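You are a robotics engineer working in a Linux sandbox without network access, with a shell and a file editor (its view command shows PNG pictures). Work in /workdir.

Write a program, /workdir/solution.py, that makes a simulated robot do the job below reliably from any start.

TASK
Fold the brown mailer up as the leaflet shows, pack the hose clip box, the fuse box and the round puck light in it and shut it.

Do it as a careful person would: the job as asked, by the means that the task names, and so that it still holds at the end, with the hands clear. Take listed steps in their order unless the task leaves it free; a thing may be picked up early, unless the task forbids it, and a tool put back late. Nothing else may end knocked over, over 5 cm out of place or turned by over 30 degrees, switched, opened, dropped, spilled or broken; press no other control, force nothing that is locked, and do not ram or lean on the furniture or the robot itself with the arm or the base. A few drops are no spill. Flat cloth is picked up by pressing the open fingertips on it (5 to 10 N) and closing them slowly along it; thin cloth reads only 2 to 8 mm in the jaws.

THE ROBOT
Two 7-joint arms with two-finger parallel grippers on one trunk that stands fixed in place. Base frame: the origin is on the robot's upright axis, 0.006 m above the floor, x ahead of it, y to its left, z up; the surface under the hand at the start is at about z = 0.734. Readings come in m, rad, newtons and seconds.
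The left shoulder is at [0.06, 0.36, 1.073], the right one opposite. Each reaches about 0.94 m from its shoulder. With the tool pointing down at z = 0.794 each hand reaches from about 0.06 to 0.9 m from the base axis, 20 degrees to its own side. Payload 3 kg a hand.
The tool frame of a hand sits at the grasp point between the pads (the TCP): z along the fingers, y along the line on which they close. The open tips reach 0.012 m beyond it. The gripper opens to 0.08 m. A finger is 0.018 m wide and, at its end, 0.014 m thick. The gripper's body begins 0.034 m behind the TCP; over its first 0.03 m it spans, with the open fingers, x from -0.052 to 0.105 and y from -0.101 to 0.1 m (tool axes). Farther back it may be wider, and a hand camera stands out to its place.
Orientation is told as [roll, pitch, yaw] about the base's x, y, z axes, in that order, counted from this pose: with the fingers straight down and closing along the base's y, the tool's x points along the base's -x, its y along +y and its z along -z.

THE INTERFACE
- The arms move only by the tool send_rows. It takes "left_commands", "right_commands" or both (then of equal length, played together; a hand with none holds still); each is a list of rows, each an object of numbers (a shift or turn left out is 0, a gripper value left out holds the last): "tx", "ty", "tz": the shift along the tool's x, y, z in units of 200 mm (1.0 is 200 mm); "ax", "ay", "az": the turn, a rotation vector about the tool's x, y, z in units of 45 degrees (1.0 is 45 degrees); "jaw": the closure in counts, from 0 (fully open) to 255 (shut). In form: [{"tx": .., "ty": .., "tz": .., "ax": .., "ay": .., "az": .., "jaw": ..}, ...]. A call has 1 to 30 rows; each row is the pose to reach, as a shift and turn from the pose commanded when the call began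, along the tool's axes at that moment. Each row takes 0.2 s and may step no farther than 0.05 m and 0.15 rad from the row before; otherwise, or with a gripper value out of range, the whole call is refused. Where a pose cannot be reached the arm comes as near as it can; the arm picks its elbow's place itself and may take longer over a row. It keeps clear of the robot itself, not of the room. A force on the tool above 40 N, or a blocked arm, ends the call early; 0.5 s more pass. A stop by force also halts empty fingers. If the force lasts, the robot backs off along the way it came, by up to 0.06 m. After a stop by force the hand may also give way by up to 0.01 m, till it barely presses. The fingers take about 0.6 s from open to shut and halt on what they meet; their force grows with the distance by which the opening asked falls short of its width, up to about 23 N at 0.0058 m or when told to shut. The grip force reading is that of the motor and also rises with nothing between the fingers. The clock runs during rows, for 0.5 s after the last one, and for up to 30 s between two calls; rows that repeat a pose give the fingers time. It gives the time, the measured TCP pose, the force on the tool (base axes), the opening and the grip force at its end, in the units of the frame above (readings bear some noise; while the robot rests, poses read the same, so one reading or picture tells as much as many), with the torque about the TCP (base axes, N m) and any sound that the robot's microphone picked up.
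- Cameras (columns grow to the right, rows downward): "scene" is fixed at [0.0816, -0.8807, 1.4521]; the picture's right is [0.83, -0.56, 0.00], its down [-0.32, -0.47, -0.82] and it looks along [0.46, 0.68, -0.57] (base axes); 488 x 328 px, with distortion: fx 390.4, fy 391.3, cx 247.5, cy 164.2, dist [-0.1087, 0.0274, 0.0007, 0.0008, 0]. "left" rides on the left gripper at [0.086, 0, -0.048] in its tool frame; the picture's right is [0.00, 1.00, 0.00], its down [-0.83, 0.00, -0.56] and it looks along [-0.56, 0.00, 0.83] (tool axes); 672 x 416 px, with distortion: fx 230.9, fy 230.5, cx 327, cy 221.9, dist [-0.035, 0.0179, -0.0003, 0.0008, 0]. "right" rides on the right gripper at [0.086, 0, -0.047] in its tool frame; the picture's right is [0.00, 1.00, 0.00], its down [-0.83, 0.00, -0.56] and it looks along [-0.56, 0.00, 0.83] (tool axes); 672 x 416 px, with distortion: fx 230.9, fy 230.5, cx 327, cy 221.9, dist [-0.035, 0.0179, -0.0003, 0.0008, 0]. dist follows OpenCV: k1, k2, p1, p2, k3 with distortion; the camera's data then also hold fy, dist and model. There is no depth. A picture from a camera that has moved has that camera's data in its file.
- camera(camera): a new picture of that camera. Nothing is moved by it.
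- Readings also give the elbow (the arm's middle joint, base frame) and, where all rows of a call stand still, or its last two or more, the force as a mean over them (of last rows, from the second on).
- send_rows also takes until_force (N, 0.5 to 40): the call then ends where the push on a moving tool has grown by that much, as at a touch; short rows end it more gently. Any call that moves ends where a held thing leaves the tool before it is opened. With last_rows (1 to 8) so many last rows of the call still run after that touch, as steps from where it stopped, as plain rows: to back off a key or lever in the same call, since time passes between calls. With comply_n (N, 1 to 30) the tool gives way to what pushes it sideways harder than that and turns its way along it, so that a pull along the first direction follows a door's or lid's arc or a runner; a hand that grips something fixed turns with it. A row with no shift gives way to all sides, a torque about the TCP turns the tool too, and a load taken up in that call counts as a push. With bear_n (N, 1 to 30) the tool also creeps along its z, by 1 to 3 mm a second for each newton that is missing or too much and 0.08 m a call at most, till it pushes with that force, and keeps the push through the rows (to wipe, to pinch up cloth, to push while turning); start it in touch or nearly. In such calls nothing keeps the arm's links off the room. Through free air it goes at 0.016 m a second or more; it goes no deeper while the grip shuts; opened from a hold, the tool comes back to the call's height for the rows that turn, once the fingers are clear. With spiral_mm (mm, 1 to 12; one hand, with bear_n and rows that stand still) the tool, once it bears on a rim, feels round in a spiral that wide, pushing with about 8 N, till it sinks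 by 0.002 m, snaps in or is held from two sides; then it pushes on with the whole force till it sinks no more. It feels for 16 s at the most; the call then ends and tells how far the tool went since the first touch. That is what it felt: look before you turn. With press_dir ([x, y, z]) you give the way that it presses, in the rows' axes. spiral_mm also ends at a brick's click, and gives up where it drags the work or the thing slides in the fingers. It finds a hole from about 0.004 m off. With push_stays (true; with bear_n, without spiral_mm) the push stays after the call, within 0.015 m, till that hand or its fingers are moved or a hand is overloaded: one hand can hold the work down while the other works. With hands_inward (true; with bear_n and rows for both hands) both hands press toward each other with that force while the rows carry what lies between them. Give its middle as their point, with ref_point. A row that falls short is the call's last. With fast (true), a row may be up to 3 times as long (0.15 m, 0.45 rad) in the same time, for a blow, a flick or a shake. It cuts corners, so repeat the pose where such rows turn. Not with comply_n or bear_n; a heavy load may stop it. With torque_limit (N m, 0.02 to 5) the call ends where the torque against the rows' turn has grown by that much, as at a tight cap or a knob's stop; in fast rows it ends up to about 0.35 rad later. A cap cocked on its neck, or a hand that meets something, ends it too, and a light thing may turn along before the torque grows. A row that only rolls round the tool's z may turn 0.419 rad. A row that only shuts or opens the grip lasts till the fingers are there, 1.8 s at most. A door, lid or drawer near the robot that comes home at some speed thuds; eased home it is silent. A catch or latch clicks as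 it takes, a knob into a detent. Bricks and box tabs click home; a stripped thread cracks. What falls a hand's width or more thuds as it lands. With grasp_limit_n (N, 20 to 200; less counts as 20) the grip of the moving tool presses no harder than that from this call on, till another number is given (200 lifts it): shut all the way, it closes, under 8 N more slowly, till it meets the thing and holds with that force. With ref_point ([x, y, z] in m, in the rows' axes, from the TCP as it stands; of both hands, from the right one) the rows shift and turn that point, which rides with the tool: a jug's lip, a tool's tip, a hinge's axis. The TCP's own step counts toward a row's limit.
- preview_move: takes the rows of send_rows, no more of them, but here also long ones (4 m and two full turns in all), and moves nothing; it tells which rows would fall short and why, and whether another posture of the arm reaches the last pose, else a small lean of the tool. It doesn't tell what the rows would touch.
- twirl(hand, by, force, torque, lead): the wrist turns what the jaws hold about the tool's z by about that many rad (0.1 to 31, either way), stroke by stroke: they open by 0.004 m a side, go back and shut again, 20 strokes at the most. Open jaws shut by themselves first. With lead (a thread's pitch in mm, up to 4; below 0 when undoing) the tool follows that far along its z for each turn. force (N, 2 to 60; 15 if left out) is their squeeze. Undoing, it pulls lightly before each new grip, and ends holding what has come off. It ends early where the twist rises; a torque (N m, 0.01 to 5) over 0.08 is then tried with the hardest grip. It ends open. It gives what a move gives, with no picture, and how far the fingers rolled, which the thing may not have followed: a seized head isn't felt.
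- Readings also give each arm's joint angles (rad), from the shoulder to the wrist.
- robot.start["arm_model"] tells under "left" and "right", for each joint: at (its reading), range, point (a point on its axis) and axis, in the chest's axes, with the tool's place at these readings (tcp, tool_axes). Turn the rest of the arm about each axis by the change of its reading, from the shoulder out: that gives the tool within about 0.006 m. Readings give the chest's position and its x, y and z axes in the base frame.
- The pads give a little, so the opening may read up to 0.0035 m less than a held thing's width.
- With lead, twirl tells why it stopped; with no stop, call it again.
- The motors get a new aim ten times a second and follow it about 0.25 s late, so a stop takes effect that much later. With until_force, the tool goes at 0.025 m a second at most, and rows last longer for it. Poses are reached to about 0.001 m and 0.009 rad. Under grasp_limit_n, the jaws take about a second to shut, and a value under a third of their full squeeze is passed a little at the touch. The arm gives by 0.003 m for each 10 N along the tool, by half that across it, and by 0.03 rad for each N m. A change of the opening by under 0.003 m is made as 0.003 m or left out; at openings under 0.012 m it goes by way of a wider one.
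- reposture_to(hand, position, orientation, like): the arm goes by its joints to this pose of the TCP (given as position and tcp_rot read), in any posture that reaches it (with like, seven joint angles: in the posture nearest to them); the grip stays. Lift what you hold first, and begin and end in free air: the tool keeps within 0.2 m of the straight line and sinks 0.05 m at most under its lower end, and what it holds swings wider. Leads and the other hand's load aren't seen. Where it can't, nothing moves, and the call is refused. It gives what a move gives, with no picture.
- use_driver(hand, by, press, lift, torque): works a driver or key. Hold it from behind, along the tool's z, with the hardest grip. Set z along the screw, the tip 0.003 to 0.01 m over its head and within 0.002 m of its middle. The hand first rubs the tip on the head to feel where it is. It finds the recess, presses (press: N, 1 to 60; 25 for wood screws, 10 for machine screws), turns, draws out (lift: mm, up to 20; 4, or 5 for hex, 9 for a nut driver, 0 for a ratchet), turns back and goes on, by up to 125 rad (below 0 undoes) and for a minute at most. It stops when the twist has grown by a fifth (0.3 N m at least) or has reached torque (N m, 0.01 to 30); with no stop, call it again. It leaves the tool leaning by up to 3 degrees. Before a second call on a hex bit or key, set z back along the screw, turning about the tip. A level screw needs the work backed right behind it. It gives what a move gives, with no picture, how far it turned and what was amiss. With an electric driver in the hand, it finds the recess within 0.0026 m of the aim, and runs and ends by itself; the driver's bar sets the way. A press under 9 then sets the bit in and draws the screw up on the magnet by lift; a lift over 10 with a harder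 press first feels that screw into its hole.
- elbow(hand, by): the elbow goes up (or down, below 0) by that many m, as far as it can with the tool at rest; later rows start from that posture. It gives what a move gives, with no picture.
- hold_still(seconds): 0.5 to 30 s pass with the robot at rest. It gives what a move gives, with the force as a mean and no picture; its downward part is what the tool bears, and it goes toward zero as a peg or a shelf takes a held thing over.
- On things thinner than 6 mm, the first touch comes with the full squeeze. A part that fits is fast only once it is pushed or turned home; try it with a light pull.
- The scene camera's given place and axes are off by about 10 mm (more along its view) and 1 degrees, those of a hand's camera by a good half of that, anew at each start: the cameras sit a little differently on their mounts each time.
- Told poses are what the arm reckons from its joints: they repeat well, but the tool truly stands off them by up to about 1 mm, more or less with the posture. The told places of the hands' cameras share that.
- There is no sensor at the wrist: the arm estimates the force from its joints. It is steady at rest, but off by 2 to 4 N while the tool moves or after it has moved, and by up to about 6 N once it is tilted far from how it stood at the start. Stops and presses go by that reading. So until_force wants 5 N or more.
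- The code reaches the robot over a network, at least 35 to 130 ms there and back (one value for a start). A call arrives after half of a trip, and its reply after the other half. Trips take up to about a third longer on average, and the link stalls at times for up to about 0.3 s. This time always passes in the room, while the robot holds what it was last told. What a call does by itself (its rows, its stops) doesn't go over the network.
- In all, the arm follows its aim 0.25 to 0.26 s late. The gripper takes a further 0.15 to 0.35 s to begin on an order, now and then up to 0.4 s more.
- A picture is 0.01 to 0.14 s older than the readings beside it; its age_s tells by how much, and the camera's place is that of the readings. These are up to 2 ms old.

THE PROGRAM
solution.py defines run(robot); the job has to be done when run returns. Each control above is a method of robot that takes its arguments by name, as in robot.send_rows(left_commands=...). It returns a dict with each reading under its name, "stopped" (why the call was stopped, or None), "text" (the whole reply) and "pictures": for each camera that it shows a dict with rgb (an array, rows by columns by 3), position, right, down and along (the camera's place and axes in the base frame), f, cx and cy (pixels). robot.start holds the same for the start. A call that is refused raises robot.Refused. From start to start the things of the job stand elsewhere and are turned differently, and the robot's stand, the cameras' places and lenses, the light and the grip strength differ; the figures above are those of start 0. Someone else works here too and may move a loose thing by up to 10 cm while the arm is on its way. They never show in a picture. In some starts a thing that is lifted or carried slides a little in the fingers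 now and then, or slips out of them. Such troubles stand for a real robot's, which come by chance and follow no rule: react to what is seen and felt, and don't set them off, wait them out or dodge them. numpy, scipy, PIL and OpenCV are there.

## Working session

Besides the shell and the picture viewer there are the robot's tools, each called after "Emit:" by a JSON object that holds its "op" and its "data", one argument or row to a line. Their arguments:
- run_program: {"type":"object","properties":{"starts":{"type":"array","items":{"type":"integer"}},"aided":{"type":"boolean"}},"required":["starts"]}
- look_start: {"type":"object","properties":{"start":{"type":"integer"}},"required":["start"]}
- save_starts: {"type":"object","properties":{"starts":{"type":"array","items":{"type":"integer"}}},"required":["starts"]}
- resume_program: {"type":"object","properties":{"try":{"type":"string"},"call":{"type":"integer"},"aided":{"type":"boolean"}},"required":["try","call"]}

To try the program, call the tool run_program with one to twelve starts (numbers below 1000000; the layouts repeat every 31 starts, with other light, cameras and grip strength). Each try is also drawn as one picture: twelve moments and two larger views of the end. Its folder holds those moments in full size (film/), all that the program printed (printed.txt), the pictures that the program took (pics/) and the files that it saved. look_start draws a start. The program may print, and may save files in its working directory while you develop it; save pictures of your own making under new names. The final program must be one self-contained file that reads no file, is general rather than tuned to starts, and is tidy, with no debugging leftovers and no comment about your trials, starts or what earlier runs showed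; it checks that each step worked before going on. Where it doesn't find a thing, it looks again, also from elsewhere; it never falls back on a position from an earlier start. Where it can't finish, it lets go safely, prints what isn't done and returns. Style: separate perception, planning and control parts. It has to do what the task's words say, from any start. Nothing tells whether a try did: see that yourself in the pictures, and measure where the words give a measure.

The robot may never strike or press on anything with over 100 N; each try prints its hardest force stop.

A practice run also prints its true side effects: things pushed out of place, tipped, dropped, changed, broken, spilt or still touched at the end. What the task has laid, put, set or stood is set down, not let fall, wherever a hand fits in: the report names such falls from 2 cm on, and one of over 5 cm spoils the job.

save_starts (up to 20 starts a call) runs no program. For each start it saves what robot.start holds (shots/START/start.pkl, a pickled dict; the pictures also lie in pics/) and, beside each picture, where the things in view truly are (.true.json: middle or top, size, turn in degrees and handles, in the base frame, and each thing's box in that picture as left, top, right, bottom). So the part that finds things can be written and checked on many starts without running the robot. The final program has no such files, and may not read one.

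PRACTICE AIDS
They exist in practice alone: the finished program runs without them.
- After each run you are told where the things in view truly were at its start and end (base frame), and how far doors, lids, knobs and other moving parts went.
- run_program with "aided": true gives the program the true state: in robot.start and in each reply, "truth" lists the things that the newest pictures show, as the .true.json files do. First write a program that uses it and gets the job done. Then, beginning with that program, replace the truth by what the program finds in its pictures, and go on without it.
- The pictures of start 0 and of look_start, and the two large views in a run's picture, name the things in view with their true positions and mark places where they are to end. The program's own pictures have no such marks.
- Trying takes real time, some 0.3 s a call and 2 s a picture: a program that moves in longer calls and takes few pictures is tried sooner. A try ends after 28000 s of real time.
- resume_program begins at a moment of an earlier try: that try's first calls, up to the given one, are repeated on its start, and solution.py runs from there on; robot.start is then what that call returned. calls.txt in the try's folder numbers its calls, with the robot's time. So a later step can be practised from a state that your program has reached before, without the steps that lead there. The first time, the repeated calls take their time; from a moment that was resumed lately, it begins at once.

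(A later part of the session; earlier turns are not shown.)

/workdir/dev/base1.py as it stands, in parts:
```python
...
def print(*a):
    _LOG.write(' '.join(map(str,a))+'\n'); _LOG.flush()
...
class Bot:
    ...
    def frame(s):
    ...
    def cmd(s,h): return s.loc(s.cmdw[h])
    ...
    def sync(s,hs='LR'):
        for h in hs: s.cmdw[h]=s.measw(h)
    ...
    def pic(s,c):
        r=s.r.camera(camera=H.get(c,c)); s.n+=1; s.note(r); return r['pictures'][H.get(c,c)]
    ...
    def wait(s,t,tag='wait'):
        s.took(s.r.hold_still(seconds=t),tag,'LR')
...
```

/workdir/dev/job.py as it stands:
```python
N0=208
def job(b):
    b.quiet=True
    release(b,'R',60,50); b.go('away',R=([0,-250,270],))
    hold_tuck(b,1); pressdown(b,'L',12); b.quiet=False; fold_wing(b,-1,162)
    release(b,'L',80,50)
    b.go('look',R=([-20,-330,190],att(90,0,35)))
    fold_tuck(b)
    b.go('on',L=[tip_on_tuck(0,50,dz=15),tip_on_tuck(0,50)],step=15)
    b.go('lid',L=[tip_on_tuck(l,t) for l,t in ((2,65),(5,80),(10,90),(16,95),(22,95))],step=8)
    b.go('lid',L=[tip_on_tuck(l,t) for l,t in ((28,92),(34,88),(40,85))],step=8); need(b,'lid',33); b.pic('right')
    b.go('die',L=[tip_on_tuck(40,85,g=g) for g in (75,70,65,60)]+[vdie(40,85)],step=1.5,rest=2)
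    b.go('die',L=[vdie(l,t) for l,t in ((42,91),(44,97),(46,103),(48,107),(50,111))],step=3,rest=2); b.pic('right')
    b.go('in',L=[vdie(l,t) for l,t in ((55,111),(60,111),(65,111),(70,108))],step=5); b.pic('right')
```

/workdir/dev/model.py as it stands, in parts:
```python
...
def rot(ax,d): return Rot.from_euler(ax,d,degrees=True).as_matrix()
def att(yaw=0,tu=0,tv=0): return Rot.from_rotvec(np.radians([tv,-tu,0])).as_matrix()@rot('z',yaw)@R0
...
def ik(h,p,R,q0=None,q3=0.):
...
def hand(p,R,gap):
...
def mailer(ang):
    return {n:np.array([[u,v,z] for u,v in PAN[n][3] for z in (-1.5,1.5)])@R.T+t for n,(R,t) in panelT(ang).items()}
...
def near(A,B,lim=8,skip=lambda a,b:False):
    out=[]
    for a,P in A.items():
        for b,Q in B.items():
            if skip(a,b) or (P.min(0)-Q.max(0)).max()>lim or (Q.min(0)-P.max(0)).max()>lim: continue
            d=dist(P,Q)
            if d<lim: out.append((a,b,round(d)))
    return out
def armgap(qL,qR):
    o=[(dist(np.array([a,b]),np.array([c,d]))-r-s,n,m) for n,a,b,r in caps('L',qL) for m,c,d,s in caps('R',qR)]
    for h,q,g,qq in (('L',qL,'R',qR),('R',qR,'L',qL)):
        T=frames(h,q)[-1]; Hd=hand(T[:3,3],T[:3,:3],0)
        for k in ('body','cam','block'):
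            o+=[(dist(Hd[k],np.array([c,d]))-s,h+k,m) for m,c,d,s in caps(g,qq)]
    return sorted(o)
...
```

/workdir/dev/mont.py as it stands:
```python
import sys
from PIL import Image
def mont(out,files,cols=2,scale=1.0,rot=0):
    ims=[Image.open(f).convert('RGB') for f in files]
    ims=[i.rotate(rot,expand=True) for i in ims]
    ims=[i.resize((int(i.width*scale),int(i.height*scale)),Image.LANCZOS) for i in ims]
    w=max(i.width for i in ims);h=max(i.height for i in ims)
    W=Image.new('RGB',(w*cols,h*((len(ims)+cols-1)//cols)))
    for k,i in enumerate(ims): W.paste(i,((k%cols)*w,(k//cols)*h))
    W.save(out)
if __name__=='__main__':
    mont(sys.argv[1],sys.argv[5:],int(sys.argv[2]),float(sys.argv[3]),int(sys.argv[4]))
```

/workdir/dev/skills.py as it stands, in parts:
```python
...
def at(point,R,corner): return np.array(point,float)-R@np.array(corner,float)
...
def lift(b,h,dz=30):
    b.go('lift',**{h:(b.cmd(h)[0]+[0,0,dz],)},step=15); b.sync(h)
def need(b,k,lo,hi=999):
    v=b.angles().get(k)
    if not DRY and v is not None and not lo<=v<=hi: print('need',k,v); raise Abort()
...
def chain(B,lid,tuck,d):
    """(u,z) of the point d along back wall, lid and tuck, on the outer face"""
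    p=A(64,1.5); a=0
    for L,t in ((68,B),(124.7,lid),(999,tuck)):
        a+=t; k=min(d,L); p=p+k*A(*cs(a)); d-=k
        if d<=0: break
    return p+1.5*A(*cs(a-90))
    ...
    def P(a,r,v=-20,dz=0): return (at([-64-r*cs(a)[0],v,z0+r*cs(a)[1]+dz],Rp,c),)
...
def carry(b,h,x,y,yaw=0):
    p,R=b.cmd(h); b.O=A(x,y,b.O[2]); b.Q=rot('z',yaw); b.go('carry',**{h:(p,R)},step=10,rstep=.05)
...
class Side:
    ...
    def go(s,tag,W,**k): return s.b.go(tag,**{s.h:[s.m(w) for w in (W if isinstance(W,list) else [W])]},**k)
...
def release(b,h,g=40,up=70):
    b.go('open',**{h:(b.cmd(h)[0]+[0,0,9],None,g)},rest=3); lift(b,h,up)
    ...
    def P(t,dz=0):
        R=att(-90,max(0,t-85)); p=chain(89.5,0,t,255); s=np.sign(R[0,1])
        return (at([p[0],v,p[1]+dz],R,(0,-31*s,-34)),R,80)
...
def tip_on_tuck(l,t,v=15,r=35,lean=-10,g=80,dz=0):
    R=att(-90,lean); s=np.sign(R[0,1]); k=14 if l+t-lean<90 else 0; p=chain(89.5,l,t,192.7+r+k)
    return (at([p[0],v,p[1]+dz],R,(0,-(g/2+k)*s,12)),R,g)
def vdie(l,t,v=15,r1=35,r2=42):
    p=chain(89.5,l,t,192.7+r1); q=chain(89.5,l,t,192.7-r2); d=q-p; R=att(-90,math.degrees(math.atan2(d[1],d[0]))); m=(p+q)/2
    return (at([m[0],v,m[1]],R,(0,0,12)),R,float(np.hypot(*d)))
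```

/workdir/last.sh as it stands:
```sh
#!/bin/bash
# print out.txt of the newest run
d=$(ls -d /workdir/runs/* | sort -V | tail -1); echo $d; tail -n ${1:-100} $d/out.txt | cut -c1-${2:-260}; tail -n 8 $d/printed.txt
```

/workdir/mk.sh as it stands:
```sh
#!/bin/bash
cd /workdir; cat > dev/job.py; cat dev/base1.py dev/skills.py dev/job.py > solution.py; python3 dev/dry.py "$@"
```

Emit:
{"op": "resume_program", "data": {
  "try": "044_start8",
  "call": 208,
  "aided": true
}}

```text
start 8: the program ran to its end; ended at 576 s after 30 calls; force stops 0; side effects: parcel lid is still touched; parcel flap is still touched; picture: runs/045_start8/film.png
truly, at the start (base frame, m): brown mailer middle [0.459, 0.024, 0.746], turned -94.0 degrees; hose clip box middle [0.568, -0.336, 0.754], turned -102.0 degrees; brown mailer inside top [0.463, 0.024, 0.747], turned -94.0 degrees; fuse box middle [0.518, 0.345, 0.753], turned -89.0 degrees; round puck light middle [0.598, 0.283, 0.753], turned -36.0 degrees; brown mailer right wall top middle [0.447, -0.15, 0.746], turned to 0.0 degrees (shut 90.0, open 0.0); brown mailer right inner wall middle [0.445, -0.187, 0.746], turned to 0.0 degrees (shut 90.0, open 0.0); brown mailer right back ear middle [0.547, -0.11, 0.746], turned to 0.0 degrees (shut 90.0, open 0.0); brown mailer right outer wall middle [0.45, -0.113, 0.746], turned to 0.0 degrees (shut 90.0, open 0.0); brown mailer left inner wall middle [0.473, 0.236, 0.746], turned to 0.0 degrees (shut 90.0, open 0.0); brown mailer right lid wing middle [0.646, -0.106, 0.746], turned to 0.0 degrees (shut 90.0, open 0.0); brown mailer left wall top middle [0.47, 0.199, 0.746], turned to 0.0 degrees (shut 90.0, open 0.0); brown mailer right front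 ear middle [0.354, -0.098, 0.746], turned to -0.0 degrees (shut 90.0, open 0.0); brown mailer left back ear middle [0.564, 0.147, 0.746], turned to 0.0 degrees (shut 90.0, open 0.0); brown mailer left outer wall middle [0.468, 0.162, 0.746], turned to 0.0 degrees (shut 90.0, open 0.0); brown mailer back wall middle [0.557, 0.018, 0.746], turned to -0.0 degrees (shut 90.0, open 0.0)
truly, at the end (base frame, m): brown mailer middle [0.567, -0.003, 0.746], turned -91.0 degrees; hose clip box middle [0.561, -0.053, 0.757], turned 178.0 degrees; fuse box middle [0.562, -0.006, 0.756], turned -1.0 degrees; round puck light middle [0.562, 0.049, 0.757], turned -37.0 degrees; brown mailer tuck flap middle [0.49, -0.001, 0.824], turned to 66.3 degrees (shut 90.0, open 0.0); brown mailer front wall middle [0.502, -0.001, 0.78], turned to 89.5 degrees (shut 90.0, open 0.0); brown mailer lid middle [0.569, -0.003, 0.831], turned to 73.0 degrees (shut 90.0, open 0.0); brown mailer left lid wing middle [0.563, 0.089, 0.807], turned to 91.3 degrees (shut 90.0, open 0.0); brown mailer left wall top middle [0.568, 0.098, 0.814], turned to 88.0 degrees (shut 90.0, open 0.0); brown mailer left front ear middle [0.533, 0.098, 0.779], turned to 89.6 degrees (shut 90.0, open 0.0); brown mailer right lid wing middle [0.56, -0.093, 0.807], turned to 93.3 degrees (shut 90.0, open 0.0); brown mailer left outer wall middle [0.568, 0.101, 0.78], turned to 89.6 degrees (shut 90.0, open 0.0); brown mailer right wall top middle [0.565, -0.103, 0.814], turned to 88.1 degrees (shut 90.0, open 0.0); brown mailer right inner wall middle [0.565, -0.099, 0.781], turned to 91.3 degrees (shut 90.0, open 0.0); brown mailer back wall middle [0.63, -0.004, 0.78], turned to 91.1 degrees (shut 90.0, open 0.0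); brown mailer right outer wall middle [0.565, -0.106, 0.78], turned to 89.6 degrees (shut 90.0, open 0.0)
truly, parts that move: brown mailer right wall top turns from 90 (shut) to 0 (open) degrees: 0 at the start, 0 to 88.2 on the way, 88.1 at the end; brown mailer right inner wall turns from 90 (shut) to 0 (open) degrees: 0 at the start, 0 to 91.3 on the way, 91.3 at the end; brown mailer right back ear turns from 90 (shut) to 0 (open) degrees: 0 at the start, 0 to 89.6 on the way, 89.6 at the end; brown mailer right outer wall turns from 90 (shut) to 0 (open) degrees: 0 at the start, 0 to 89.6 on the way, 89.6 at the end; brown mailer left inner wall turns from 90 (shut) to 0 (open) degrees: 0 at the start, 0 to 91.3 on the way, 91.3 at the end; brown mailer right lid wing turns from 90 (shut) to 0 (open) degrees: 0 at the start, 0 to 159.7 on the way, 93.3 at the end; brown mailer left wall top turns from 90 (shut) to 0 (open) degrees: 0 at the start, 0 to 88.1 on the way, 88 at the end; brown mailer right front ear turns from 90 (shut) to 0 (open) degrees: -0 at the start, -0 to 89.6 on the way, 89.6 at the end
```

```bash
cd /workdir && ./last.sh 100 300 | sed -E 's/ [LR](be|fe|i|o|t)=[-0-9.]+//g'; python3 dev/mont.py pics/a.png 2 1.0 180 $(ls runs/045_start8/pics/*right.png | tail -4)
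```

```text
/workdir/runs/045_start8
[215] tow R(65 -152 151.0) F(-2 1 -1) g40.3 |M -2 0 2 y-1 t0| B=90 Lw=91 lid=-3 tuck=5
[216] w R(28 -145 156.0) F(1 1 -1) g28.1 |M -7 4 2 y-4 t0| B=90 Lw=91 Rw=15 lid=-4 tuck=5
[217] w R(7 -85 169.1) F(-1 -0 -0) g24.2 |M -7 4 2 y-3 t0| B=90 Lw=91 Rw=84 lid=-4 tuck=6
[218] w R(35 -35 153.4) F(-3 -1 -1) g24.2 |M -2 1 2 y0 t0| B=90 F=90 Lw=91 Rw=160 lid=-4 tuck=5
[219] wait L(70 73 225.3) F(2 -1 11) g2.9 R(35 -35 153.3) F(-3 -1 -1) g24.1 |M -2 1 2 y0 t0| B=90 F=90 Lw=91 Rw=160 lid=-4 tuck=5
[220] rel R(6 -95 169.3) F(-1 1 -1) g24.1 |M -2 1 2 y0 t0| B=90 Lw=91 Rw=93 lid=-4 tuck=5
[221] out R(-39 -96 189.4) F(-0 1 0) g24.1 |M -2 1 2 y0 t0| F=90 Lw=91 Rw=93 lid=-4 tuck=5
[222] out R(-39 -251 220.4) F(-1 1 -1) g24.1 |M -2 1 2 y0 t0| B=90 Lw=91 Rw=93 lid=-4 tuck=5
[223] open L(68 72 227.4) F(1 -0 -2) g79.3 |M -2 1 2 y0 t0| B=90 Lw=91 Rw=93 lid=-1 tuck=12
[224] lift L(69 73 277.2) F(1 1 -1) g79.3 |M -2 1 2 y0 t0| B=90 Lw=91 Rw=93 lid=-1 tuck=12
[225] look R(-19 -330 190.2) F(-2 2 1) g24.1 |M -2 1 2 y0 t0| B=90 Lw=91 Rw=93 lid=-1 tuck=12
[226] over L(79 15 222.8) F(-1 0 1) g79.3 |M -2 1 2 y0 t0| B=90 Lw=91 Rw=93 lid=-1 tuck=12
[227] tuck L(58 14 212.4) F(0 1 7) g79.3 |M -2 1 2 y0 t0| B=90 Lw=91 Rw=93 lid=-2 tuck=35
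[228] tuck L(44 13 159.3) F(-2 -1 3) g79.3 |M 4 1 2 y0 t0| B=89 F=90 Lw=91 Rw=93 tuck=103
[229] up L(50 14 261.6) F(0 0 -1) g79.3 |M 5 1 2 y0 t0| B=89 F=90 Lw=91 Rw=93 tuck=52
[230] on L(85 15 229.9) F(-0 -0 0) g79.3 |M 5 1 2 y0 t0| B=89 Lw=91 Rw=93 tuck=52
[231] lid L(28 14 177.8) F(1 1 4) g79.4 |M 5 1 2 y0 t0| B=91 F=90 Lw=91 Rw=93 lid=20 tuck=91
[232] lid L(-3 14 152.9) F(0 0 3) g79.4 |M 5 1 2 y0 t0| B=91 F=90 Lw=91 Rw=93 lid=35 tuck=86
[234] die L(-14 14 153.9) F(1 1 3) g59.2 |M 5 0 2 y-1 t0| B=91 F=90 Lw=91 Rw=93 lid=40 tuck=77
[235] die L(-23 15 133.8) F(-1 0 3) g46.4 |M 18 0 2 y-1 t0| B=91 F=90 Lw=91 Rw=93 lid=55 tuck=81
[237] in L(-39 14 100.7) F(-1 -0 2) g46.3 |M 25 0 2 y-1 t0| F=90 Lw=91 Rw=93 lid=73 tuck=66
```

View /workdir/pics/a.png

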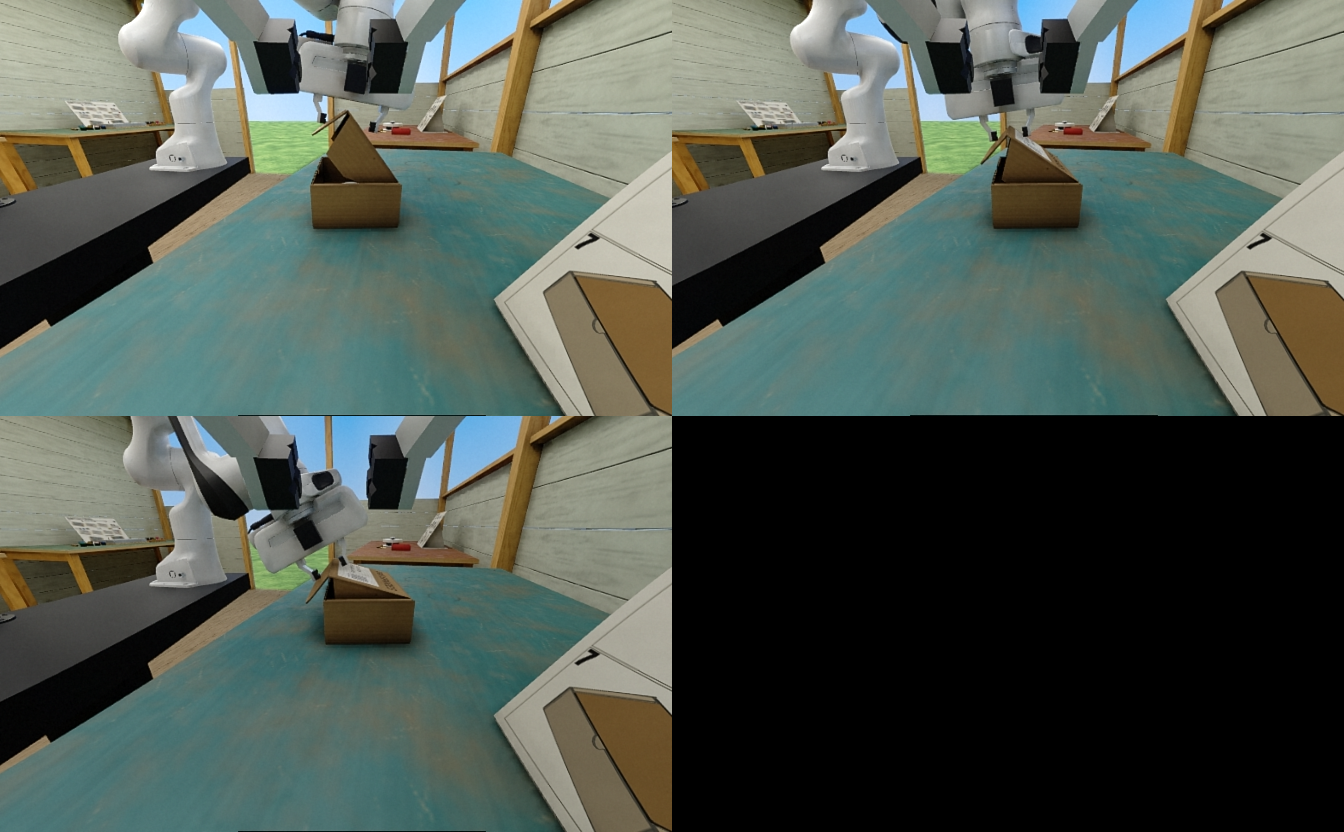

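```bash
cd /workdir && cat >> dev/skills.py <<'E'
def stop_pose(u,z=32,v=-48):
    R=att(180,-30); return (at([u,v,z],R,(-9,0,12)),R,80)
E
cat > /tmp/t.py <<'E'
import sys; sys.path.insert(0,'/workdir/dev')
from model import *
exec(open('/workdir/dev/skills.py').read())
hold=stop_pose(65.8)
for X in (543,480):
  qr,e=ik('R',hold[0]+[X,0,745],hold[1]); print(qr.round(2),e)
  for f,l,t in [(tip_on_tuck,22,95),(tip_on_tuck,40,85),(vdie,40,85),(vdie,50,110),(vdie,70,106)]:
    ang=dict(F=89.5,B=89.5,lid=l,tuck=t,Lw=91,Rw=91,**{s+k:v for s in 'LR' for k,v in dict(fe=90,be=90,o=89.6,t=88,i=91).items()})
    H=f(l,t,v=20); q=ik('L',H[0]+[X,0,745],H[1])[0]
    print(l,t,near(hand(*hold),mailer(ang),10),near(hand(*H),hand(*hold),20),armgap(q,qr)[0],q[4:6].round(2))
E
python3 /tmp/t.py
```

```text
[ 0.44  0.98  0.    1.28  0.22  1.37 -2.8 ] 4.962090677416297e-09
22 95 [('tip+', 'B', 0), ('tip+', 'Rbe', 2), ('tip+', 'Ro', 2), ('tip+', 'Ri', 7), ('fin+', 'B', 9), ('tip-', 'B', 0), ('fin-', 'B', 9), ('block', 'lid', 0)] [('body', 'l7', 12), ('body', 'bump', 11)] (np.float64(-49.16793098627553), 'Lbody', 'l56') [0.11 1.02]
40 85 [('tip+', 'B', 0), ('tip+', 'Rbe', 2), ('tip+', 'Ro', 2), ('tip+', 'Ri', 7), ('fin+', 'B', 9), ('tip-', 'B', 0), ('fin-', 'B', 9), ('block', 'lid', 9)] [('body', 'bump', 19)] (np.float64(-30.781210221219453), 'l7', 'l5b') [0.12 0.93]
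40 85 [('tip+', 'B', 0), ('tip+', 'Rbe', 2), ('tip+', 'Ro', 2), ('tip+', 'Ri', 7), ('fin+', 'B', 9), ('tip-', 'B', 0), ('fin-', 'B', 9), ('block', 'lid', 9)] [] (np.float64(-29.884120597389476), 'l7', 'l5b') [0.15 0.97]
50 110 [('tip+', 'B', 0), ('tip+', 'Rbe', 2), ('tip+', 'Ro', 2), ('tip+', 'Ri', 7), ('fin+', 'B', 9), ('tip-', 'B', 0), ('fin-', 'B', 9)] [] (np.float64(-14.185504346606194), 'Lbody', 'l56') [-0.16  0.5 ]
70 106 [('tip+', 'B', 0), ('tip+', 'Rbe', 2), ('tip+', 'Ro', 2), ('tip+', 'Ri', 7), ('fin+', 'B', 9), ('tip-', 'B', 0), ('fin-', 'B', 9)] [] (np.float64(38.05265902844175), 'Lbody', 'l56') [-1.18  0.27]
[ 0.49  0.8   0.    1.61  0.25  1.21 -2.8 ] 4.17881920751912e-09
22 95 [('tip+', 'B', 0), ('tip+', 'Rbe', 2), ('tip+', 'Ro', 2), ('tip+', 'Ri', 7), ('fin+', 'B', 9), ('tip-', 'B', 0), ('fin-', 'B', 9), ('block', 'lid', 0)] [('body', 'l7', 12), ('body', 'bump', 11)] (np.float64(-49.25987695783903), 'Lbody', 'l56') [0.13 0.94]
40 85 [('tip+', 'B', 0), ('tip+', 'Rbe', 2), ('tip+', 'Ro', 2), ('tip+', 'Ri', 7), ('fin+', 'B', 9), ('tip-', 'B', 0), ('fin-', 'B', 9), ('block', 'lid', 9)] [('body', 'bump', 19)] (np.float64(-30.014181474472778), 'l7', 'l5b') [0.14 0.85]
40 85 [('tip+', 'B', 0), ('tip+', 'Rbe', 2), ('tip+', 'Ro', 2), ('tip+', 'Ri', 7), ('fin+', 'B', 9), ('tip-', 'B', 0), ('fin-', 'B', 9), ('block', 'lid', 9)] [] (np.float64(-29.300984880338625), 'l7', 'l5b') [0.17 0.89]
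50 110 [('tip+', 'B', 0), ('tip+', 'Rbe', 2), ('tip+', 'Ro', 2), ('tip+', 'Ri', 7), ('fin+', 'B', 9), ('tip-', 'B', 0), ('fin-', 'B', 9)] [] (np.float64(-14.161305496655224), 'Lbody', 'l56') [-0.2   0.45]
70 106 [('tip+', 'B', 0), ('tip+', 'Rbe', 2), ('tip+', 'Ro', 2), ('tip+', 'Ri', 7), ('fin+', 'B', 9), ('tip-', 'B', 0), ('fin-', 'B', 9)] [] (np.float64(38.17421006723903), 'Lbody', 'l56') [-1.28  0.29]
```

```bash
cd /workdir && cat >> dev/skills.py <<'E'
def stop_pose(u,z=45,v=0):
    R=att(180,-38); return (at([u,v,z],R,(-9,0,12)),R,80)
def palm(t,dz=0,v=0):
    R=att(-90,max(0,t-85)); p=chain(89.5,0,t,255); s=np.sign(R[0,1])
    return (at([p[0],v,p[1]+dz],R,(0,-29*s,-34)),R,80)
def fold_tuck(b):
    b.go('over',R=[palm(12,55),palm(12,3)],step=25)
    b.go('tuck',R=[palm(t) for t in range(16,41,4)],step=4)
    b.go('tuck',R=[palm(t) for t in range(45,106,10)],step=10)
    b.go('up',R=[palm(t) for t in range(95,44,-10)]+[palm(50,60)],step=15)
E
cat > /tmp/t.py <<'E'
import sys; sys.path.insert(0,'/workdir/dev')
from model import *
exec(open('/workdir/dev/skills.py').read())
hold=stop_pose(65.8); Q=rot('z',90)
for X in (520,):
  qr,e=ik('L',Q@hold[0]+[X,0,745],Q@hold[1]); print(qr.round(2),e,min(P[:,2].min() for P in hand(*hold).values()))
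  for f,l,t in [(lambda l,t,v:palm(t),0,90),(tip_on_tuck,5,80),(tip_on_tuck,12,90),(tip_on_tuck,22,95),(vdie,40,85),(vdie,50,110),(vdie,70,106)]:
    ang=dict(F=89.5,B=89.5,lid=l,tuck=t,Lw=91,Rw=91,**{s+k:v for s in 'LR' for k,v in dict(fe=90,be=90,o=89.6,t=88,i=91).items()})
    H=f(l,t,v=0); q=ik('R',Q@H[0]+[X,0,745],Q@H[1])[0]
    print(l,t,near(hand(*hold),mailer(ang),10),near(hand(*H),hand(*hold),20),armgap(qr,q)[0],q[4:6].round(2))
E
python3 /tmp/t.py
```

```text
[ 0.47  0.48  0.    2.24  1.45  0.59 -2.42] 8.61156901043204e-09 18.327532539525716
0 90 [('tip+', 'B', 0), ('tip-', 'B', 0), ('block', 'lid', 0)] [('tip+', 'block', 5), ('tip+', 'l7', 18), ('body', 'l7', 14)] (np.float64(-15.0052831106346), 'Rbody', 'l56') [0.11 0.68]
5 80 [('tip+', 'B', 0), ('tip-', 'B', 0), ('block', 'lid', 0)] [('tip+', 'l7', 12), ('body', 'l7', 0)] (np.float64(-25.152219418375047), 'Rbody', 'l56') [-0.14  1.06]
12 90 [('tip+', 'B', 0), ('tip-', 'B', 0), ('block', 'lid', 5)] [('tip+', 'block', 17), ('tip+', 'l7', 16), ('body', 'l7', 0)] (np.float64(-23.47679376185368), 'Rbody', 'l56') [-0.15  1.01]
22 95 [('tip+', 'B', 0), ('tip-', 'B', 0)] [('tip+', 'block', 12), ('body', 'l7', 4)] (np.float64(-21.299248970655192), 'Rbody', 'l56') [-0.16  0.96]
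40 85 [('tip+', 'B', 0), ('tip-', 'B', 0)] [('body', 'block', 12), ('body', 'l7', 18)] (np.float64(9.694406864246929), 'Rbody', 'l56') [-0.22  0.91]
50 110 [('tip+', 'B', 0), ('tip-', 'B', 0)] [] (np.float64(39.69338972879535), 'Rbody', 'l56') [0.21 0.55]
70 106 [('tip+', 'B', 0), ('tip-', 'B', 0)] [] (np.float64(86.89300075422418), 'Rbody', 'l7') [1.01 0.44]
```

```bash
cd /workdir && cat > /tmp/t.py <<'E'
import sys; sys.path.insert(0,'/workdir/dev')
from model import *
exec(open('/workdir/dev/skills.py').read())
def stop(u,z,v,lean): R=att(180,lean); return (at([u,v,z],R,(-9,0,12)),R,80)
for yaw,hs,hw,vs,vw,X,ln in ((90,'L','R',0,0,520,-38),(90,'L','R',0,25,520,-38),(90,'L','R',0,-25,520,-38),(0,'R','L',-40,10,500,-38),(45,'L','R',0,-25,500,-38)):
  hold=stop(65.8,45,vs,ln); Q=rot('z',yaw)
  qr,e=ik(hs,Q@hold[0]+[X,0,745],Q@hold[1]); print(yaw,vw,qr.round(2),round(e,4))
  for l,t,H in [(50,80,tip_on_tuck(50,80,vw,lean=12,g=60)),(50,110,vdie(50,110,vw,35,33)),(62,110,vdie(62,110,vw,35,40))]:
    q=ik(hw,Q@H[0]+[X,0,745],Q@H[1])[0]; g=armgap(*((qr,q) if hs=='L' else (q,qr)))[0]
    print('  ',l,t,round(math.degrees(math.asin(H[1][0,2]))),round(H[2]),near(hand(*H),hand(*hold),20),round(g[0]),g[1:],q[4:6].round(2))
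E
python3 /tmp/t.py
```

```text
90 0 [ 0.47  0.48  0.    2.24  1.45  0.59 -2.42] 0.0
   50 80 12 60 [] 52 ('Rbody', 'l56') [0.35 0.53]
   50 110 17 41 [] 57 ('Rbody', 'l56') [0.54 0.48]
   62 110 21 46 [] 76 ('Rbody', 'l56') [0.78 0.44]
90 25 [ 0.47  0.48  0.    2.24  1.45  0.59 -2.42] 0.0
   50 80 12 60 [] 48 ('Rbody', 'l56') [0.36 0.49]
   50 110 17 41 [] 53 ('Rbody', 'l56') [0.57 0.44]
   62 110 21 46 [] 72 ('Rbody', 'l56') [0.83 0.41]
90 -25 [ 0.47  0.48  0.    2.24  1.45  0.59 -2.42] 0.0
   50 80 12 60 [] 62 ('Rbody', 'l56') [0.33 0.56]
   50 110 17 41 [] 66 ('Rbody', 'l56') [0.52 0.51]
   62 110 21 46 [] 78 ('Rbody', 'l7') [0.74 0.47]
0 10 [ 0.46  0.94  0.    1.33  0.28  1.48 -2.79] 0.0
   50 80 12 60 [] 23 ('l7', 'l5b') [-0.33  0.43]
   50 110 17 41 [] 32 ('Lbody', 'l56') [-0.57  0.35]
   62 110 21 46 [] 53 ('Lbody', 'l56') [-0.91  0.29]
45 -25 [ 0.4   0.68  0.    1.84  0.72  1.04 -2.47] 0.0
   50 80 12 60 [] 59 ('Rbody', 'l56') [0.1  0.33]
   50 110 17 41 [] 63 ('Rbody', 'l56') [0.21 0.18]
   62 110 21 46 [] 78 ('Rbody', 'l7') [0.7  0.03]
```

```bash
cd /workdir && ./mk.sh 045 222 <<'E'
N0=222
def job(b):
    b.go('unload',L=(b.cmd('L')[0]+[0,0,3],)); b.sync('L')
    carry(b,'L',.51,-.01,90)
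    release(b,'L',80,50); b.frame()
    b.quiet=True
    b.go('away',L=[([200,60,280],att(-135)),([260,0,120],stop_pose(0)[1])]); 
    b.go('over',R=([-120,0,280],att(-90),80))
    b.quiet=False
    fold_tuck(b); v=0
    b.go('on',R=[tip_on_tuck(0,50,v,dz=15),tip_on_tuck(0,50,v)],step=15)
    b.go('lid',R=[tip_on_tuck(l,t,v) for l,t in ((2,65),(5,80),(10,90),(16,95),(22,95),(28,90),(34,85))],step=8)
    b.go('lid',R=[tip_on_tuck(l,t,v,lean=n,g=g) for l,t,n,g in ((40,82,-3,72),(45,78,4,66),(50,75,12,60))],step=8); need(b,'lid',33)
    b.go('stop',L=[stop_pose(110),stop_pose(85)],step=20); b.go('stop',L=stop_pose(65.8),step=3)
    b.go('die',R=[tip_on_tuck(50,t,v,lean=14,g=g) for t,g in ((85,56),(95,52),(105,48),(113,44))],step=4,rest=2)
    b.go('in',R=[vdie(l,t,v,35,38) for l,t in ((55,113),(60,113))],step=5)
    b.go('in',R=[vdie(l,t,v,35,38) for l,t in ((65,113),(71,110))],step=5); b.pic('right'); b.pic('scene')
E
```

```text
call 6 job:away: L IK err 0.515 row 26 q=[0.29, 1.21, 0.26, 0.68, -0.01, 1.87, -2.65]
call 8 fold_tuck:over: arms 6 l5a-l56 row 11
call 9 fold_tuck:tuck: arms 5 l5a-l56 row 4
call 10 fold_tuck:tuck: arms 6 l5a-l56 row 0
call 11 fold_tuck:up: arms 6 l5a-l56 row 7
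call 12 job:on: arms 3 Rbody-l7 row 3
call 13 job:lid: arms 0 l5a-l56 row 10
call 14 job:lid: arms 16 l4-l56 row 5
call 15 job:stop: L IK err 0.462 row 0 q=[0.29, 1.22, 0.26, 0.68, -0.01, 1.86, -2.65]; arms -4 l4-l56 row 8
call 16 job:stop: L IK err 0.014 row 0 q=[0.37, 1.38, 0.31, 0.55, -0.0, 1.81, -2.62]; arms -10 l4-l56 row 0
call 17 job:die: arms 6 l4-l5b row 0
call 18 job:in: arms 9 l4-l5b row 0
dry: calls 21 time 39
```

```bash
cd /workdir && sed 's/; b.frame()/; DRY or b.frame()/' dev/job.py > /tmp/j; ./mk.sh 045 222 < /tmp/j
```

```text
dry: calls 21 time 35
```

Emit:
{"op": "resume_program", "data": {
  "try": "045_start8",
  "call": 222,
  "aided": true
}}

```text
start 8: the program ran to its end; ended at 592 s after 21 calls; force stops 0; side effects: parcel back is still touched; parcel lid is still touched; parcel flap is still touched; picture: runs/046_start8/film.png
truly, at the start (base frame, m): brown mailer middle [0.459, 0.024, 0.746], turned -94.0 degrees; hose clip box middle [0.568, -0.336, 0.754], turned -102.0 degrees; brown mailer inside top [0.463, 0.024, 0.747], turned -94.0 degrees; fuse box middle [0.518, 0.345, 0.753], turned -89.0 degrees; round puck light middle [0.598, 0.283, 0.753], turned -36.0 degrees; brown mailer right wall top middle [0.447, -0.15, 0.746], turned to 0.0 degrees (shut 90.0, open 0.0); brown mailer right inner wall middle [0.445, -0.187, 0.746], turned to 0.0 degrees (shut 90.0, open 0.0); brown mailer right back ear middle [0.547, -0.11, 0.746], turned to 0.0 degrees (shut 90.0, open 0.0); brown mailer right outer wall middle [0.45, -0.113, 0.746], turned to 0.0 degrees (shut 90.0, open 0.0); brown mailer left inner wall middle [0.473, 0.236, 0.746], turned to 0.0 degrees (shut 90.0, open 0.0); brown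 mailer right lid wing middle [0.646, -0.106, 0.746], turned to 0.0 degrees (shut 90.0, open 0.0); brown mailer left wall top middle [0.47, 0.199, 0.746], turned to 0.0 degrees (shut 90.0, open 0.0); brown mailer right front ear middle [0.354, -0.098, 0.746], turned to -0.0 degrees (shut 90.0, open 0.0); brown mailer left back ear middle [0.564, 0.147, 0.746], turned to 0.0 degrees (shut 90.0, open 0.0); brown mailer left outer wall middle [0.468, 0.162, 0.746], turned to 0.0 degrees (shut 90.0, open 0.0); brown mailer back wall middle [0.557, 0.018, 0.746], turned to -0.0 degrees (shut 90.0, open 0.0)
truly, at the end (base frame, m): brown mailer middle [0.511, 0.009, 0.746], turned 0.0 degrees; hose clip box middle [0.554, 0.003, 0.757], turned -95.0 degrees; brown mailer inside top [0.511, 0.013, 0.747], turned 0.0 degrees; fuse box middle [0.506, 0.006, 0.756], turned 85.0 degrees; round puck light middle [0.449, 0.012, 0.757], turned 48.0 degrees; brown mailer tuck flap middle [0.511, -0.044, 0.825], turned to 111.4 degrees (shut 90.0, open 0.0); brown mailer back wall middle [0.512, 0.073, 0.78], turned to 91.1 degrees (shut 90.0, open 0.0); brown mailer lid middle [0.511, 0.013, 0.835], turned to 69.2 degrees (shut 90.0, open 0.0); brown mailer front wall middle [0.511, -0.055, 0.78], turned to 89.6 degrees (shut 90.0, open 0.0); brown mailer left lid wing middle [0.42, 0.004, 0.811], turned to 91.3 degrees (shut 90.0, open 0.0); brown mailer right lid wing middle [0.602, 0.004, 0.811], turned to 93.2 degrees (shut 90.0, open 0.0); brown mailer left wall top middle [0.411, 0.01, 0.814], turned to 88.0 degrees (shut 90.0, open 0.0); brown mailer right back ear middle [0.612, 0.044, 0.778], turned to 89.6 degrees (shut 90.0, open 0.0); brown mailer right wall top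 middle [0.612, 0.009, 0.814], turned to 88.1 degrees (shut 90.0, open 0.0); brown mailer right front ear middle [0.611, -0.026, 0.779], turned to 89.6 degrees (shut 90.0, open 0.0); brown mailer left inner wall middle [0.415, 0.01, 0.781], turned to 91.4 degrees (shut 90.0, open 0.0)
truly, parts that move: brown mailer right wall top turns from 90 (shut) to 0 (open) degrees: 0 at the start, 0 to 88.1 on the way, 88.1 at the end; brown mailer right inner wall turns from 90 (shut) to 0 (open) degrees: 0 at the start, 0 to 91.3 on the way, 91.3 at the end; brown mailer right back ear turns from 90 (shut) to 0 (open) degrees: 0 at the start, 0 to 89.6 on the way, 89.6 at the end; brown mailer right outer wall turns from 90 (shut) to 0 (open) degrees: 0 at the start, 0 to 89.6 on the way, 89.6 at the end; brown mailer left inner wall turns from 90 (shut) to 0 (open) degrees: 0 at the start, 0 to 91.4 on the way, 91.4 at the end; brown mailer right lid wing turns from 90 (shut) to 0 (open) degrees: 0 at the start, 0 to 159.7 on the way, 93.2 at the end; brown mailer left wall top turns from 90 (shut) to 0 (open) degrees: 0 at the start, 0 to 88.1 on the way, 88 at the end; brown mailer right front ear turns from 90 (shut) to 0 (open) degrees: -0 at the start, -0 to 89.6 on the way, 89.6 at the end
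```

```bash
cd /workdir && ./last.sh 100 300 | sed -E 's/ [LR](be|fe|i|o|t)=[-0-9.]+//g'
```

```text
/workdir/runs/046_start8
[223] unload L(72 71 225.1) F(1 1 8) g2.9 |M -0 -0 2 y0 t0| B=90 Lw=91 Rw=93 lid=-4 tuck=5
[224] carry L(72 62 223.3) F(1 -2 1) g2.9 |M 23 -5 2 y-6 t0| B=91 F=90 Lw=91 Rw=93 lid=8 tuck=-8
[225] carry L(71 73 223.3) F(1 -3 4) g2.9 |M 29 0 2 y0 t0| B=91 F=90 Lw=91 Rw=93 lid=8 tuck=-8
[226] open L(71 73 231.3) F(-1 -1 -1) g79.3 |M 18 1 2 y0 t0| B=91 F=90 Lw=91 Rw=93 lid=1
[227] lift L(71 73 281.0) F(0 -0 -1) g79.3 |M 18 1 2 y0 t0| B=91 F=90 Lw=91 Rw=93 lid=1
[230] over R(84 0 224.8) F(1 1 -0) g80.0 |M -0 -0 2 y0 t0| B=91 Lw=91 Rw=93 lid=1
[231] tuck R(56 -0 213.9) F(0 3 8) g80.0 |M -0 -0 2 y0 t0| B=90 Lw=91 Rw=93 lid=2 tuck=30
[232] tuck R(43 0 158.4) F(-1 0 3) g80.0 |M 5 -1 2 y1 t0| B=90 F=90 Lw=91 Rw=93 lid=2 tuck=102
[233] up R(48 -0 261.8) F(2 2 -1) g80.0 |M 6 -1 2 y1 t0| B=90 F=90 Lw=91 Rw=93 lid=2 tuck=51
[234] on R(85 -0 229.4) F(1 2 0) g80.0 |M 6 -1 2 y1 t0| B=90 Lw=91 Rw=93 lid=2 tuck=51
[235] lid R(6 0 164.3) F(2 1 2) g80.0 |M 6 -1 2 y1 t0| B=91 F=90 Lw=91 Rw=93 lid=31 tuck=83
[236] lid R(-32 -0 150.5) F(2 1 2) g60.7 |M 5 -2 2 y1 t0| B=91 F=90 Lw=91 Rw=93 lid=42 tuck=83
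[237] stop L(100 -1 49.2) F(2 0 0) g79.3 |M 5 -2 2 y1 t0| B=91 F=90 Lw=91 Rw=93 lid=42 tuck=83
[238] stop L(81 -1 49.8) F(4 -1 0) g79.3 |M 2 -3 2 y0 t0| B=91 F=90 Lw=91 Rw=93 lid=41 tuck=86
[239] die R(-25 -1 135.5) F(-2 1 4) g43.0 |M 2 -3 2 y0 t0| B=91 F=90 Lw=91 Rw=93 lid=48 tuck=112
[240] in R(-34 -0 119.0) F(0 2 4) g43.3 |M 2 -2 2 y0 t0| B=91 F=90 Lw=91 Rw=93 lid=58 tuck=113
[241] in R(-42 -0 99.0) F(1 -0 2) g43.4 |M 1 -2 2 y0 t0| B=91 F=90 Lw=91 Rw=93 lid=69 tuck=112
```

```bash
cd /workdir && ./mk.sh 046 243 <<'E'
N0=243
def job(b):
    b.go('off',R=(b.cmd('R')[0]+[-15,0,40],),step=5); b.wait(5)
    R=att(-90,5)
    b.go('close',R=([-42,0,160],R,0),rest=3)
    def P(l): p=chain(90,l,0,68+112); return (at([p[0],0,p[1]],R,(0,-14*np.sign(R[0,1]),12)),)
    b.go('down',R=[P(66),P(75)],step=4)
    b.go('down',R=[P(82)],step=4)
    b.go('down',R=[P(88)],step=3)
    b.go('bear',R=(None,),rest=10,opts=dict(bear_n=8)); b.sync('R')
    b.wait(6)
    lift(b,'R',40); b.go('away',L=stop_pose(150,100)); b.wait(20); b.pic('right'); b.pic('scene')
E
```

```text
call 6 job:down: hands 12 Lblock-Rbody row 3
call 7 job:bear: hands 12 Lblock-Rbody row 0
dry: calls 13 time 42
```

Emit:
{"op": "resume_program", "data": {
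  "try": "046_start8",
  "call": 243,
  "aided": true
}}

```text
start 8: the program ran to its end; ended at 641 s after 13 calls; force stops 0; side effects: parcel lid is still touched; picture: runs/047_start8/film.png
truly, at the start (base frame, m): brown mailer middle [0.459, 0.024, 0.746], turned -94.0 degrees; hose clip box middle [0.568, -0.336, 0.754], turned -102.0 degrees; brown mailer inside top [0.463, 0.024, 0.747], turned -94.0 degrees; fuse box middle [0.518, 0.345, 0.753], turned -89.0 degrees; round puck light middle [0.598, 0.283, 0.753], turned -36.0 degrees; brown mailer right wall top middle [0.447, -0.15, 0.746], turned to 0.0 degrees (shut 90.0, open 0.0); brown mailer right inner wall middle [0.445, -0.187, 0.746], turned to 0.0 degrees (shut 90.0, open 0.0); brown mailer right back ear middle [0.547, -0.11, 0.746], turned to 0.0 degrees (shut 90.0, open 0.0); brown mailer right outer wall middle [0.45, -0.113, 0.746], turned to 0.0 degrees (shut 90.0, open 0.0); brown mailer left inner wall middle [0.473, 0.236, 0.746], turned to 0.0 degrees (shut 90.0, open 0.0); brown mailer right lid wing middle [0.646, -0.106, 0.746], turned to 0.0 degrees (shut 90.0, open 0.0); brown mailer left wall top middle [0.47, 0.199, 0.746], turned to 0.0 degrees (shut 90.0, open 0.0); brown mailer right front ear middle [0.354, -0.098, 0.746], turned to -0.0 degrees (shut 90.0, open 0.0); brown mailer left back ear middle [0.564, 0.147, 0.746], turned to 0.0 degrees (shut 90.0, open 0.0); brown mailer left outer wall middle [0.468, 0.162, 0.746], turned to 0.0 degrees (shut 90.0, open 0.0); brown mailer back wall middle [0.557, 0.018, 0.746], turned to -0.0 degrees (shut 90.0, open 0.0)
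truly, at the end (base frame, m): brown mailer middle [0.512, 0.008, 0.746], turned 0.0 degrees; round puck light middle [0.449, 0.011, 0.757], turned 48.0 degrees; brown mailer lid middle [0.512, 0.012, 0.836], turned to 68.0 degrees (shut 90.0, open 0.0); brown mailer tuck flap middle [0.512, -0.072, 0.843], turned to 51.4 degrees (shut 90.0, open 0.0); brown mailer front wall middle [0.512, -0.056, 0.78], turned to 90.7 degrees (shut 90.0, open 0.0); brown mailer right lid wing middle [0.603, 0.002, 0.813], turned to 93.2 degrees (shut 90.0, open 0.0); brown mailer left lid wing middle [0.42, 0.003, 0.813], turned to 90.4 degrees (shut 90.0, open 0.0); brown mailer left wall top middle [0.412, 0.008, 0.814], turned to 87.9 degrees (shut 90.0, open 0.0); brown mailer right wall top middle [0.612, 0.007, 0.814], turned to 88.0 degrees (shut 90.0, open 0.0); brown mailer back wall middle [0.512, 0.071, 0.78], turned to 91.1 degrees (shut 90.0, open 0.0); brown mailer left inner wall middle [0.416, 0.008, 0.781], turned to 91.5 degrees (shut 90.0, open 0.0); brown mailer right inner wall middle [0.608, 0.007, 0.781], turned to 91.4 degrees (shut 90.0, open 0.0); brown mailer left outer wall middle [0.408, 0.008, 0.78], turned to 89.6 degrees (shut 90.0, open 0.0); brown mailer left back ear middle [0.412, 0.043, 0.778], turned to 89.6 degrees (shut 90.0, open 0.0)
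truly, parts that move: brown mailer right wall top turns from 90 (shut) to 0 (open) degrees: 0 at the start, 0 to 88.1 on the way, 88 at the end; brown mailer right inner wall turns from 90 (shut) to 0 (open) degrees: 0 at the start, 0 to 91.4 on the way, 91.4 at the end; brown mailer right back ear turns from 90 (shut) to 0 (open) degrees: 0 at the start, 0 to 0 on the way, 0 at the end; brown mailer right outer wall turns from 90 (shut) to 0 (open) degrees: 0 at the start, 0 to 89.6 on the way, 89.6 at the end; brown mailer left inner wall turns from 90 (shut) to 0 (open) degrees: 0 at the start, 0 to 91.5 on the way, 91.5 at the end; brown mailer right lid wing turns from 90 (shut) to 0 (open) degrees: 0 at the start, 0 to 93.4 on the way, 93.2 at the end; brown mailer left wall top turns from 90 (shut) to 0 (open) degrees: 0 at the start, 0 to 88.1 on the way, 87.9 at the end; brown mailer right front ear turns from 90 (shut) to 0 (open) degrees: -0 at the start, -0 to 89.6 on the way, 89.6 at the end
```

```bash
cd /workdir && ./last.sh 100 300 | sed -E 's/ [LR](be|fe|i|o|t)=[-0-9.]+//g'; python3 dev/mont.py pics/b.png 1 1.0 180 $(ls runs/047_start8/pics/*right.png | tail -1);  python3 dev/mont.py pics/a.png 2 1.0 0 pics/b.png runs/047_start8/film/11*
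```

```text
/workdir/runs/047_start8
[244] off R(-58 2 139.0) F(2 3 1) g42.7 |M -0 0 2 y0 t0| B=91 F=89 Lw=91 Rw=93 lid=54 tuck=77
[245] wait L(79 2 49.5) F(-1 -1 0) g79.3 R(-58 1 138.8) F(2 3 1) g42.7 |M -0 0 2 y0 t0| B=91 F=89 Lw=91 Rw=93 lid=54 tuck=77
[246] close R(-41 -0 160.1) F(2 1 -0) g0.5 |M -2 -1 2 y-1 t0| B=91 F=89 Lw=91 Rw=93 lid=51 tuck=64
[247] down R(-31 -0 112.7) F(2 2 2) g0.0 |M -1 -1 2 y0 t0| B=91 F=89 Lw=91 Rw=93 lid=74 tuck=63
[248] down R(-34 0 99.3) F(2 1 1) g0.0 |M -1 -1 2 y0 t0| B=91 F=89 Lw=91 Rw=93 lid=81 tuck=63
[249] down R(-34 -0 88.9) F(-0 2 6) g0.0 |M -1 -1 2 y0 t0| B=91 F=91 Lw=90 Rw=93 lid=86 tuck=54
[250] bear R(-35 -0 88.6) F(0 2 8) g0.0 |M -1 -1 2 y0 t0| B=91 F=91 Lw=90 Rw=93 lid=86 tuck=53
[251] wait L(79 2 49.6) F(-0 0 0) g79.3 R(-35 -0 88.3) F(0 1 7) g0.0 |M -1 -1 2 y0 t0| B=91 F=91 Lw=90 Rw=93 lid=87 tuck=51
[252] lift R(-35 0 125.9) F(4 1 0) g0.0 |M -1 -1 2 y0 t0| B=91 F=91 Lw=90 Rw=93 lid=68 tuck=51
[253] away L(164 0 103.5) F(-1 -1 -0) g79.3 |M -1 -1 2 y0 t0| B=91 F=91 Lw=90 Rw=93 lid=68 tuck=51
[254] wait L(164 0 103.5) F(-1 -1 -0) g79.3 R(-35 0 126.0) F(3 0 1) g0.0 |M -1 -1 2 y0 t0| B=91 F=91 Lw=90 Rw=93 lid=68 tuck=51
```

View /workdir/pics/a.png

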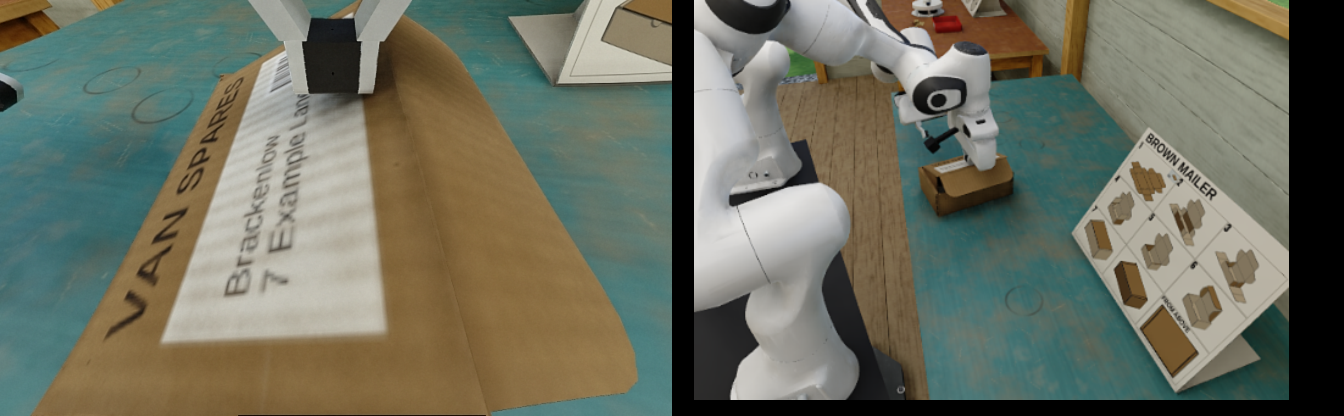

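```bash
cd /workdir && cat >> dev/skills.py <<'E'
def on_lid(l,lean,g,r2=38,v=0):
    R=att(-90,lean); p=chain(89.5,l,0,192.7-r2); return (at([p[0],v,p[1]],R,(0,g/2*np.sign(R[0,1]),12)),R,g)
E
./mk.sh 046 243 <<'E'
N0=243
def job(b):
    b.go('over',R=[on_lid(71,n,g) for n,g in ((24,48),(16,54),(8,58))],step=3,rest=2)
    b.go('away',L=stop_pose(170,70))
    b.go('down',R=on_lid(80,3,58),step=4)
    b.go('down',R=on_lid(88,-3,58),step=3)
    b.go('down',R=on_lid(91,-3,58),step=1)
    b.go('bear',R=(None,),rest=10,opts=dict(bear_n=12)); b.sync('R')
    b.wait(6)
    lift(b,'R',60); b.wait(20); b.pic('right'); b.pic('scene')
E
```

```text
dry: calls 11 time 33
```

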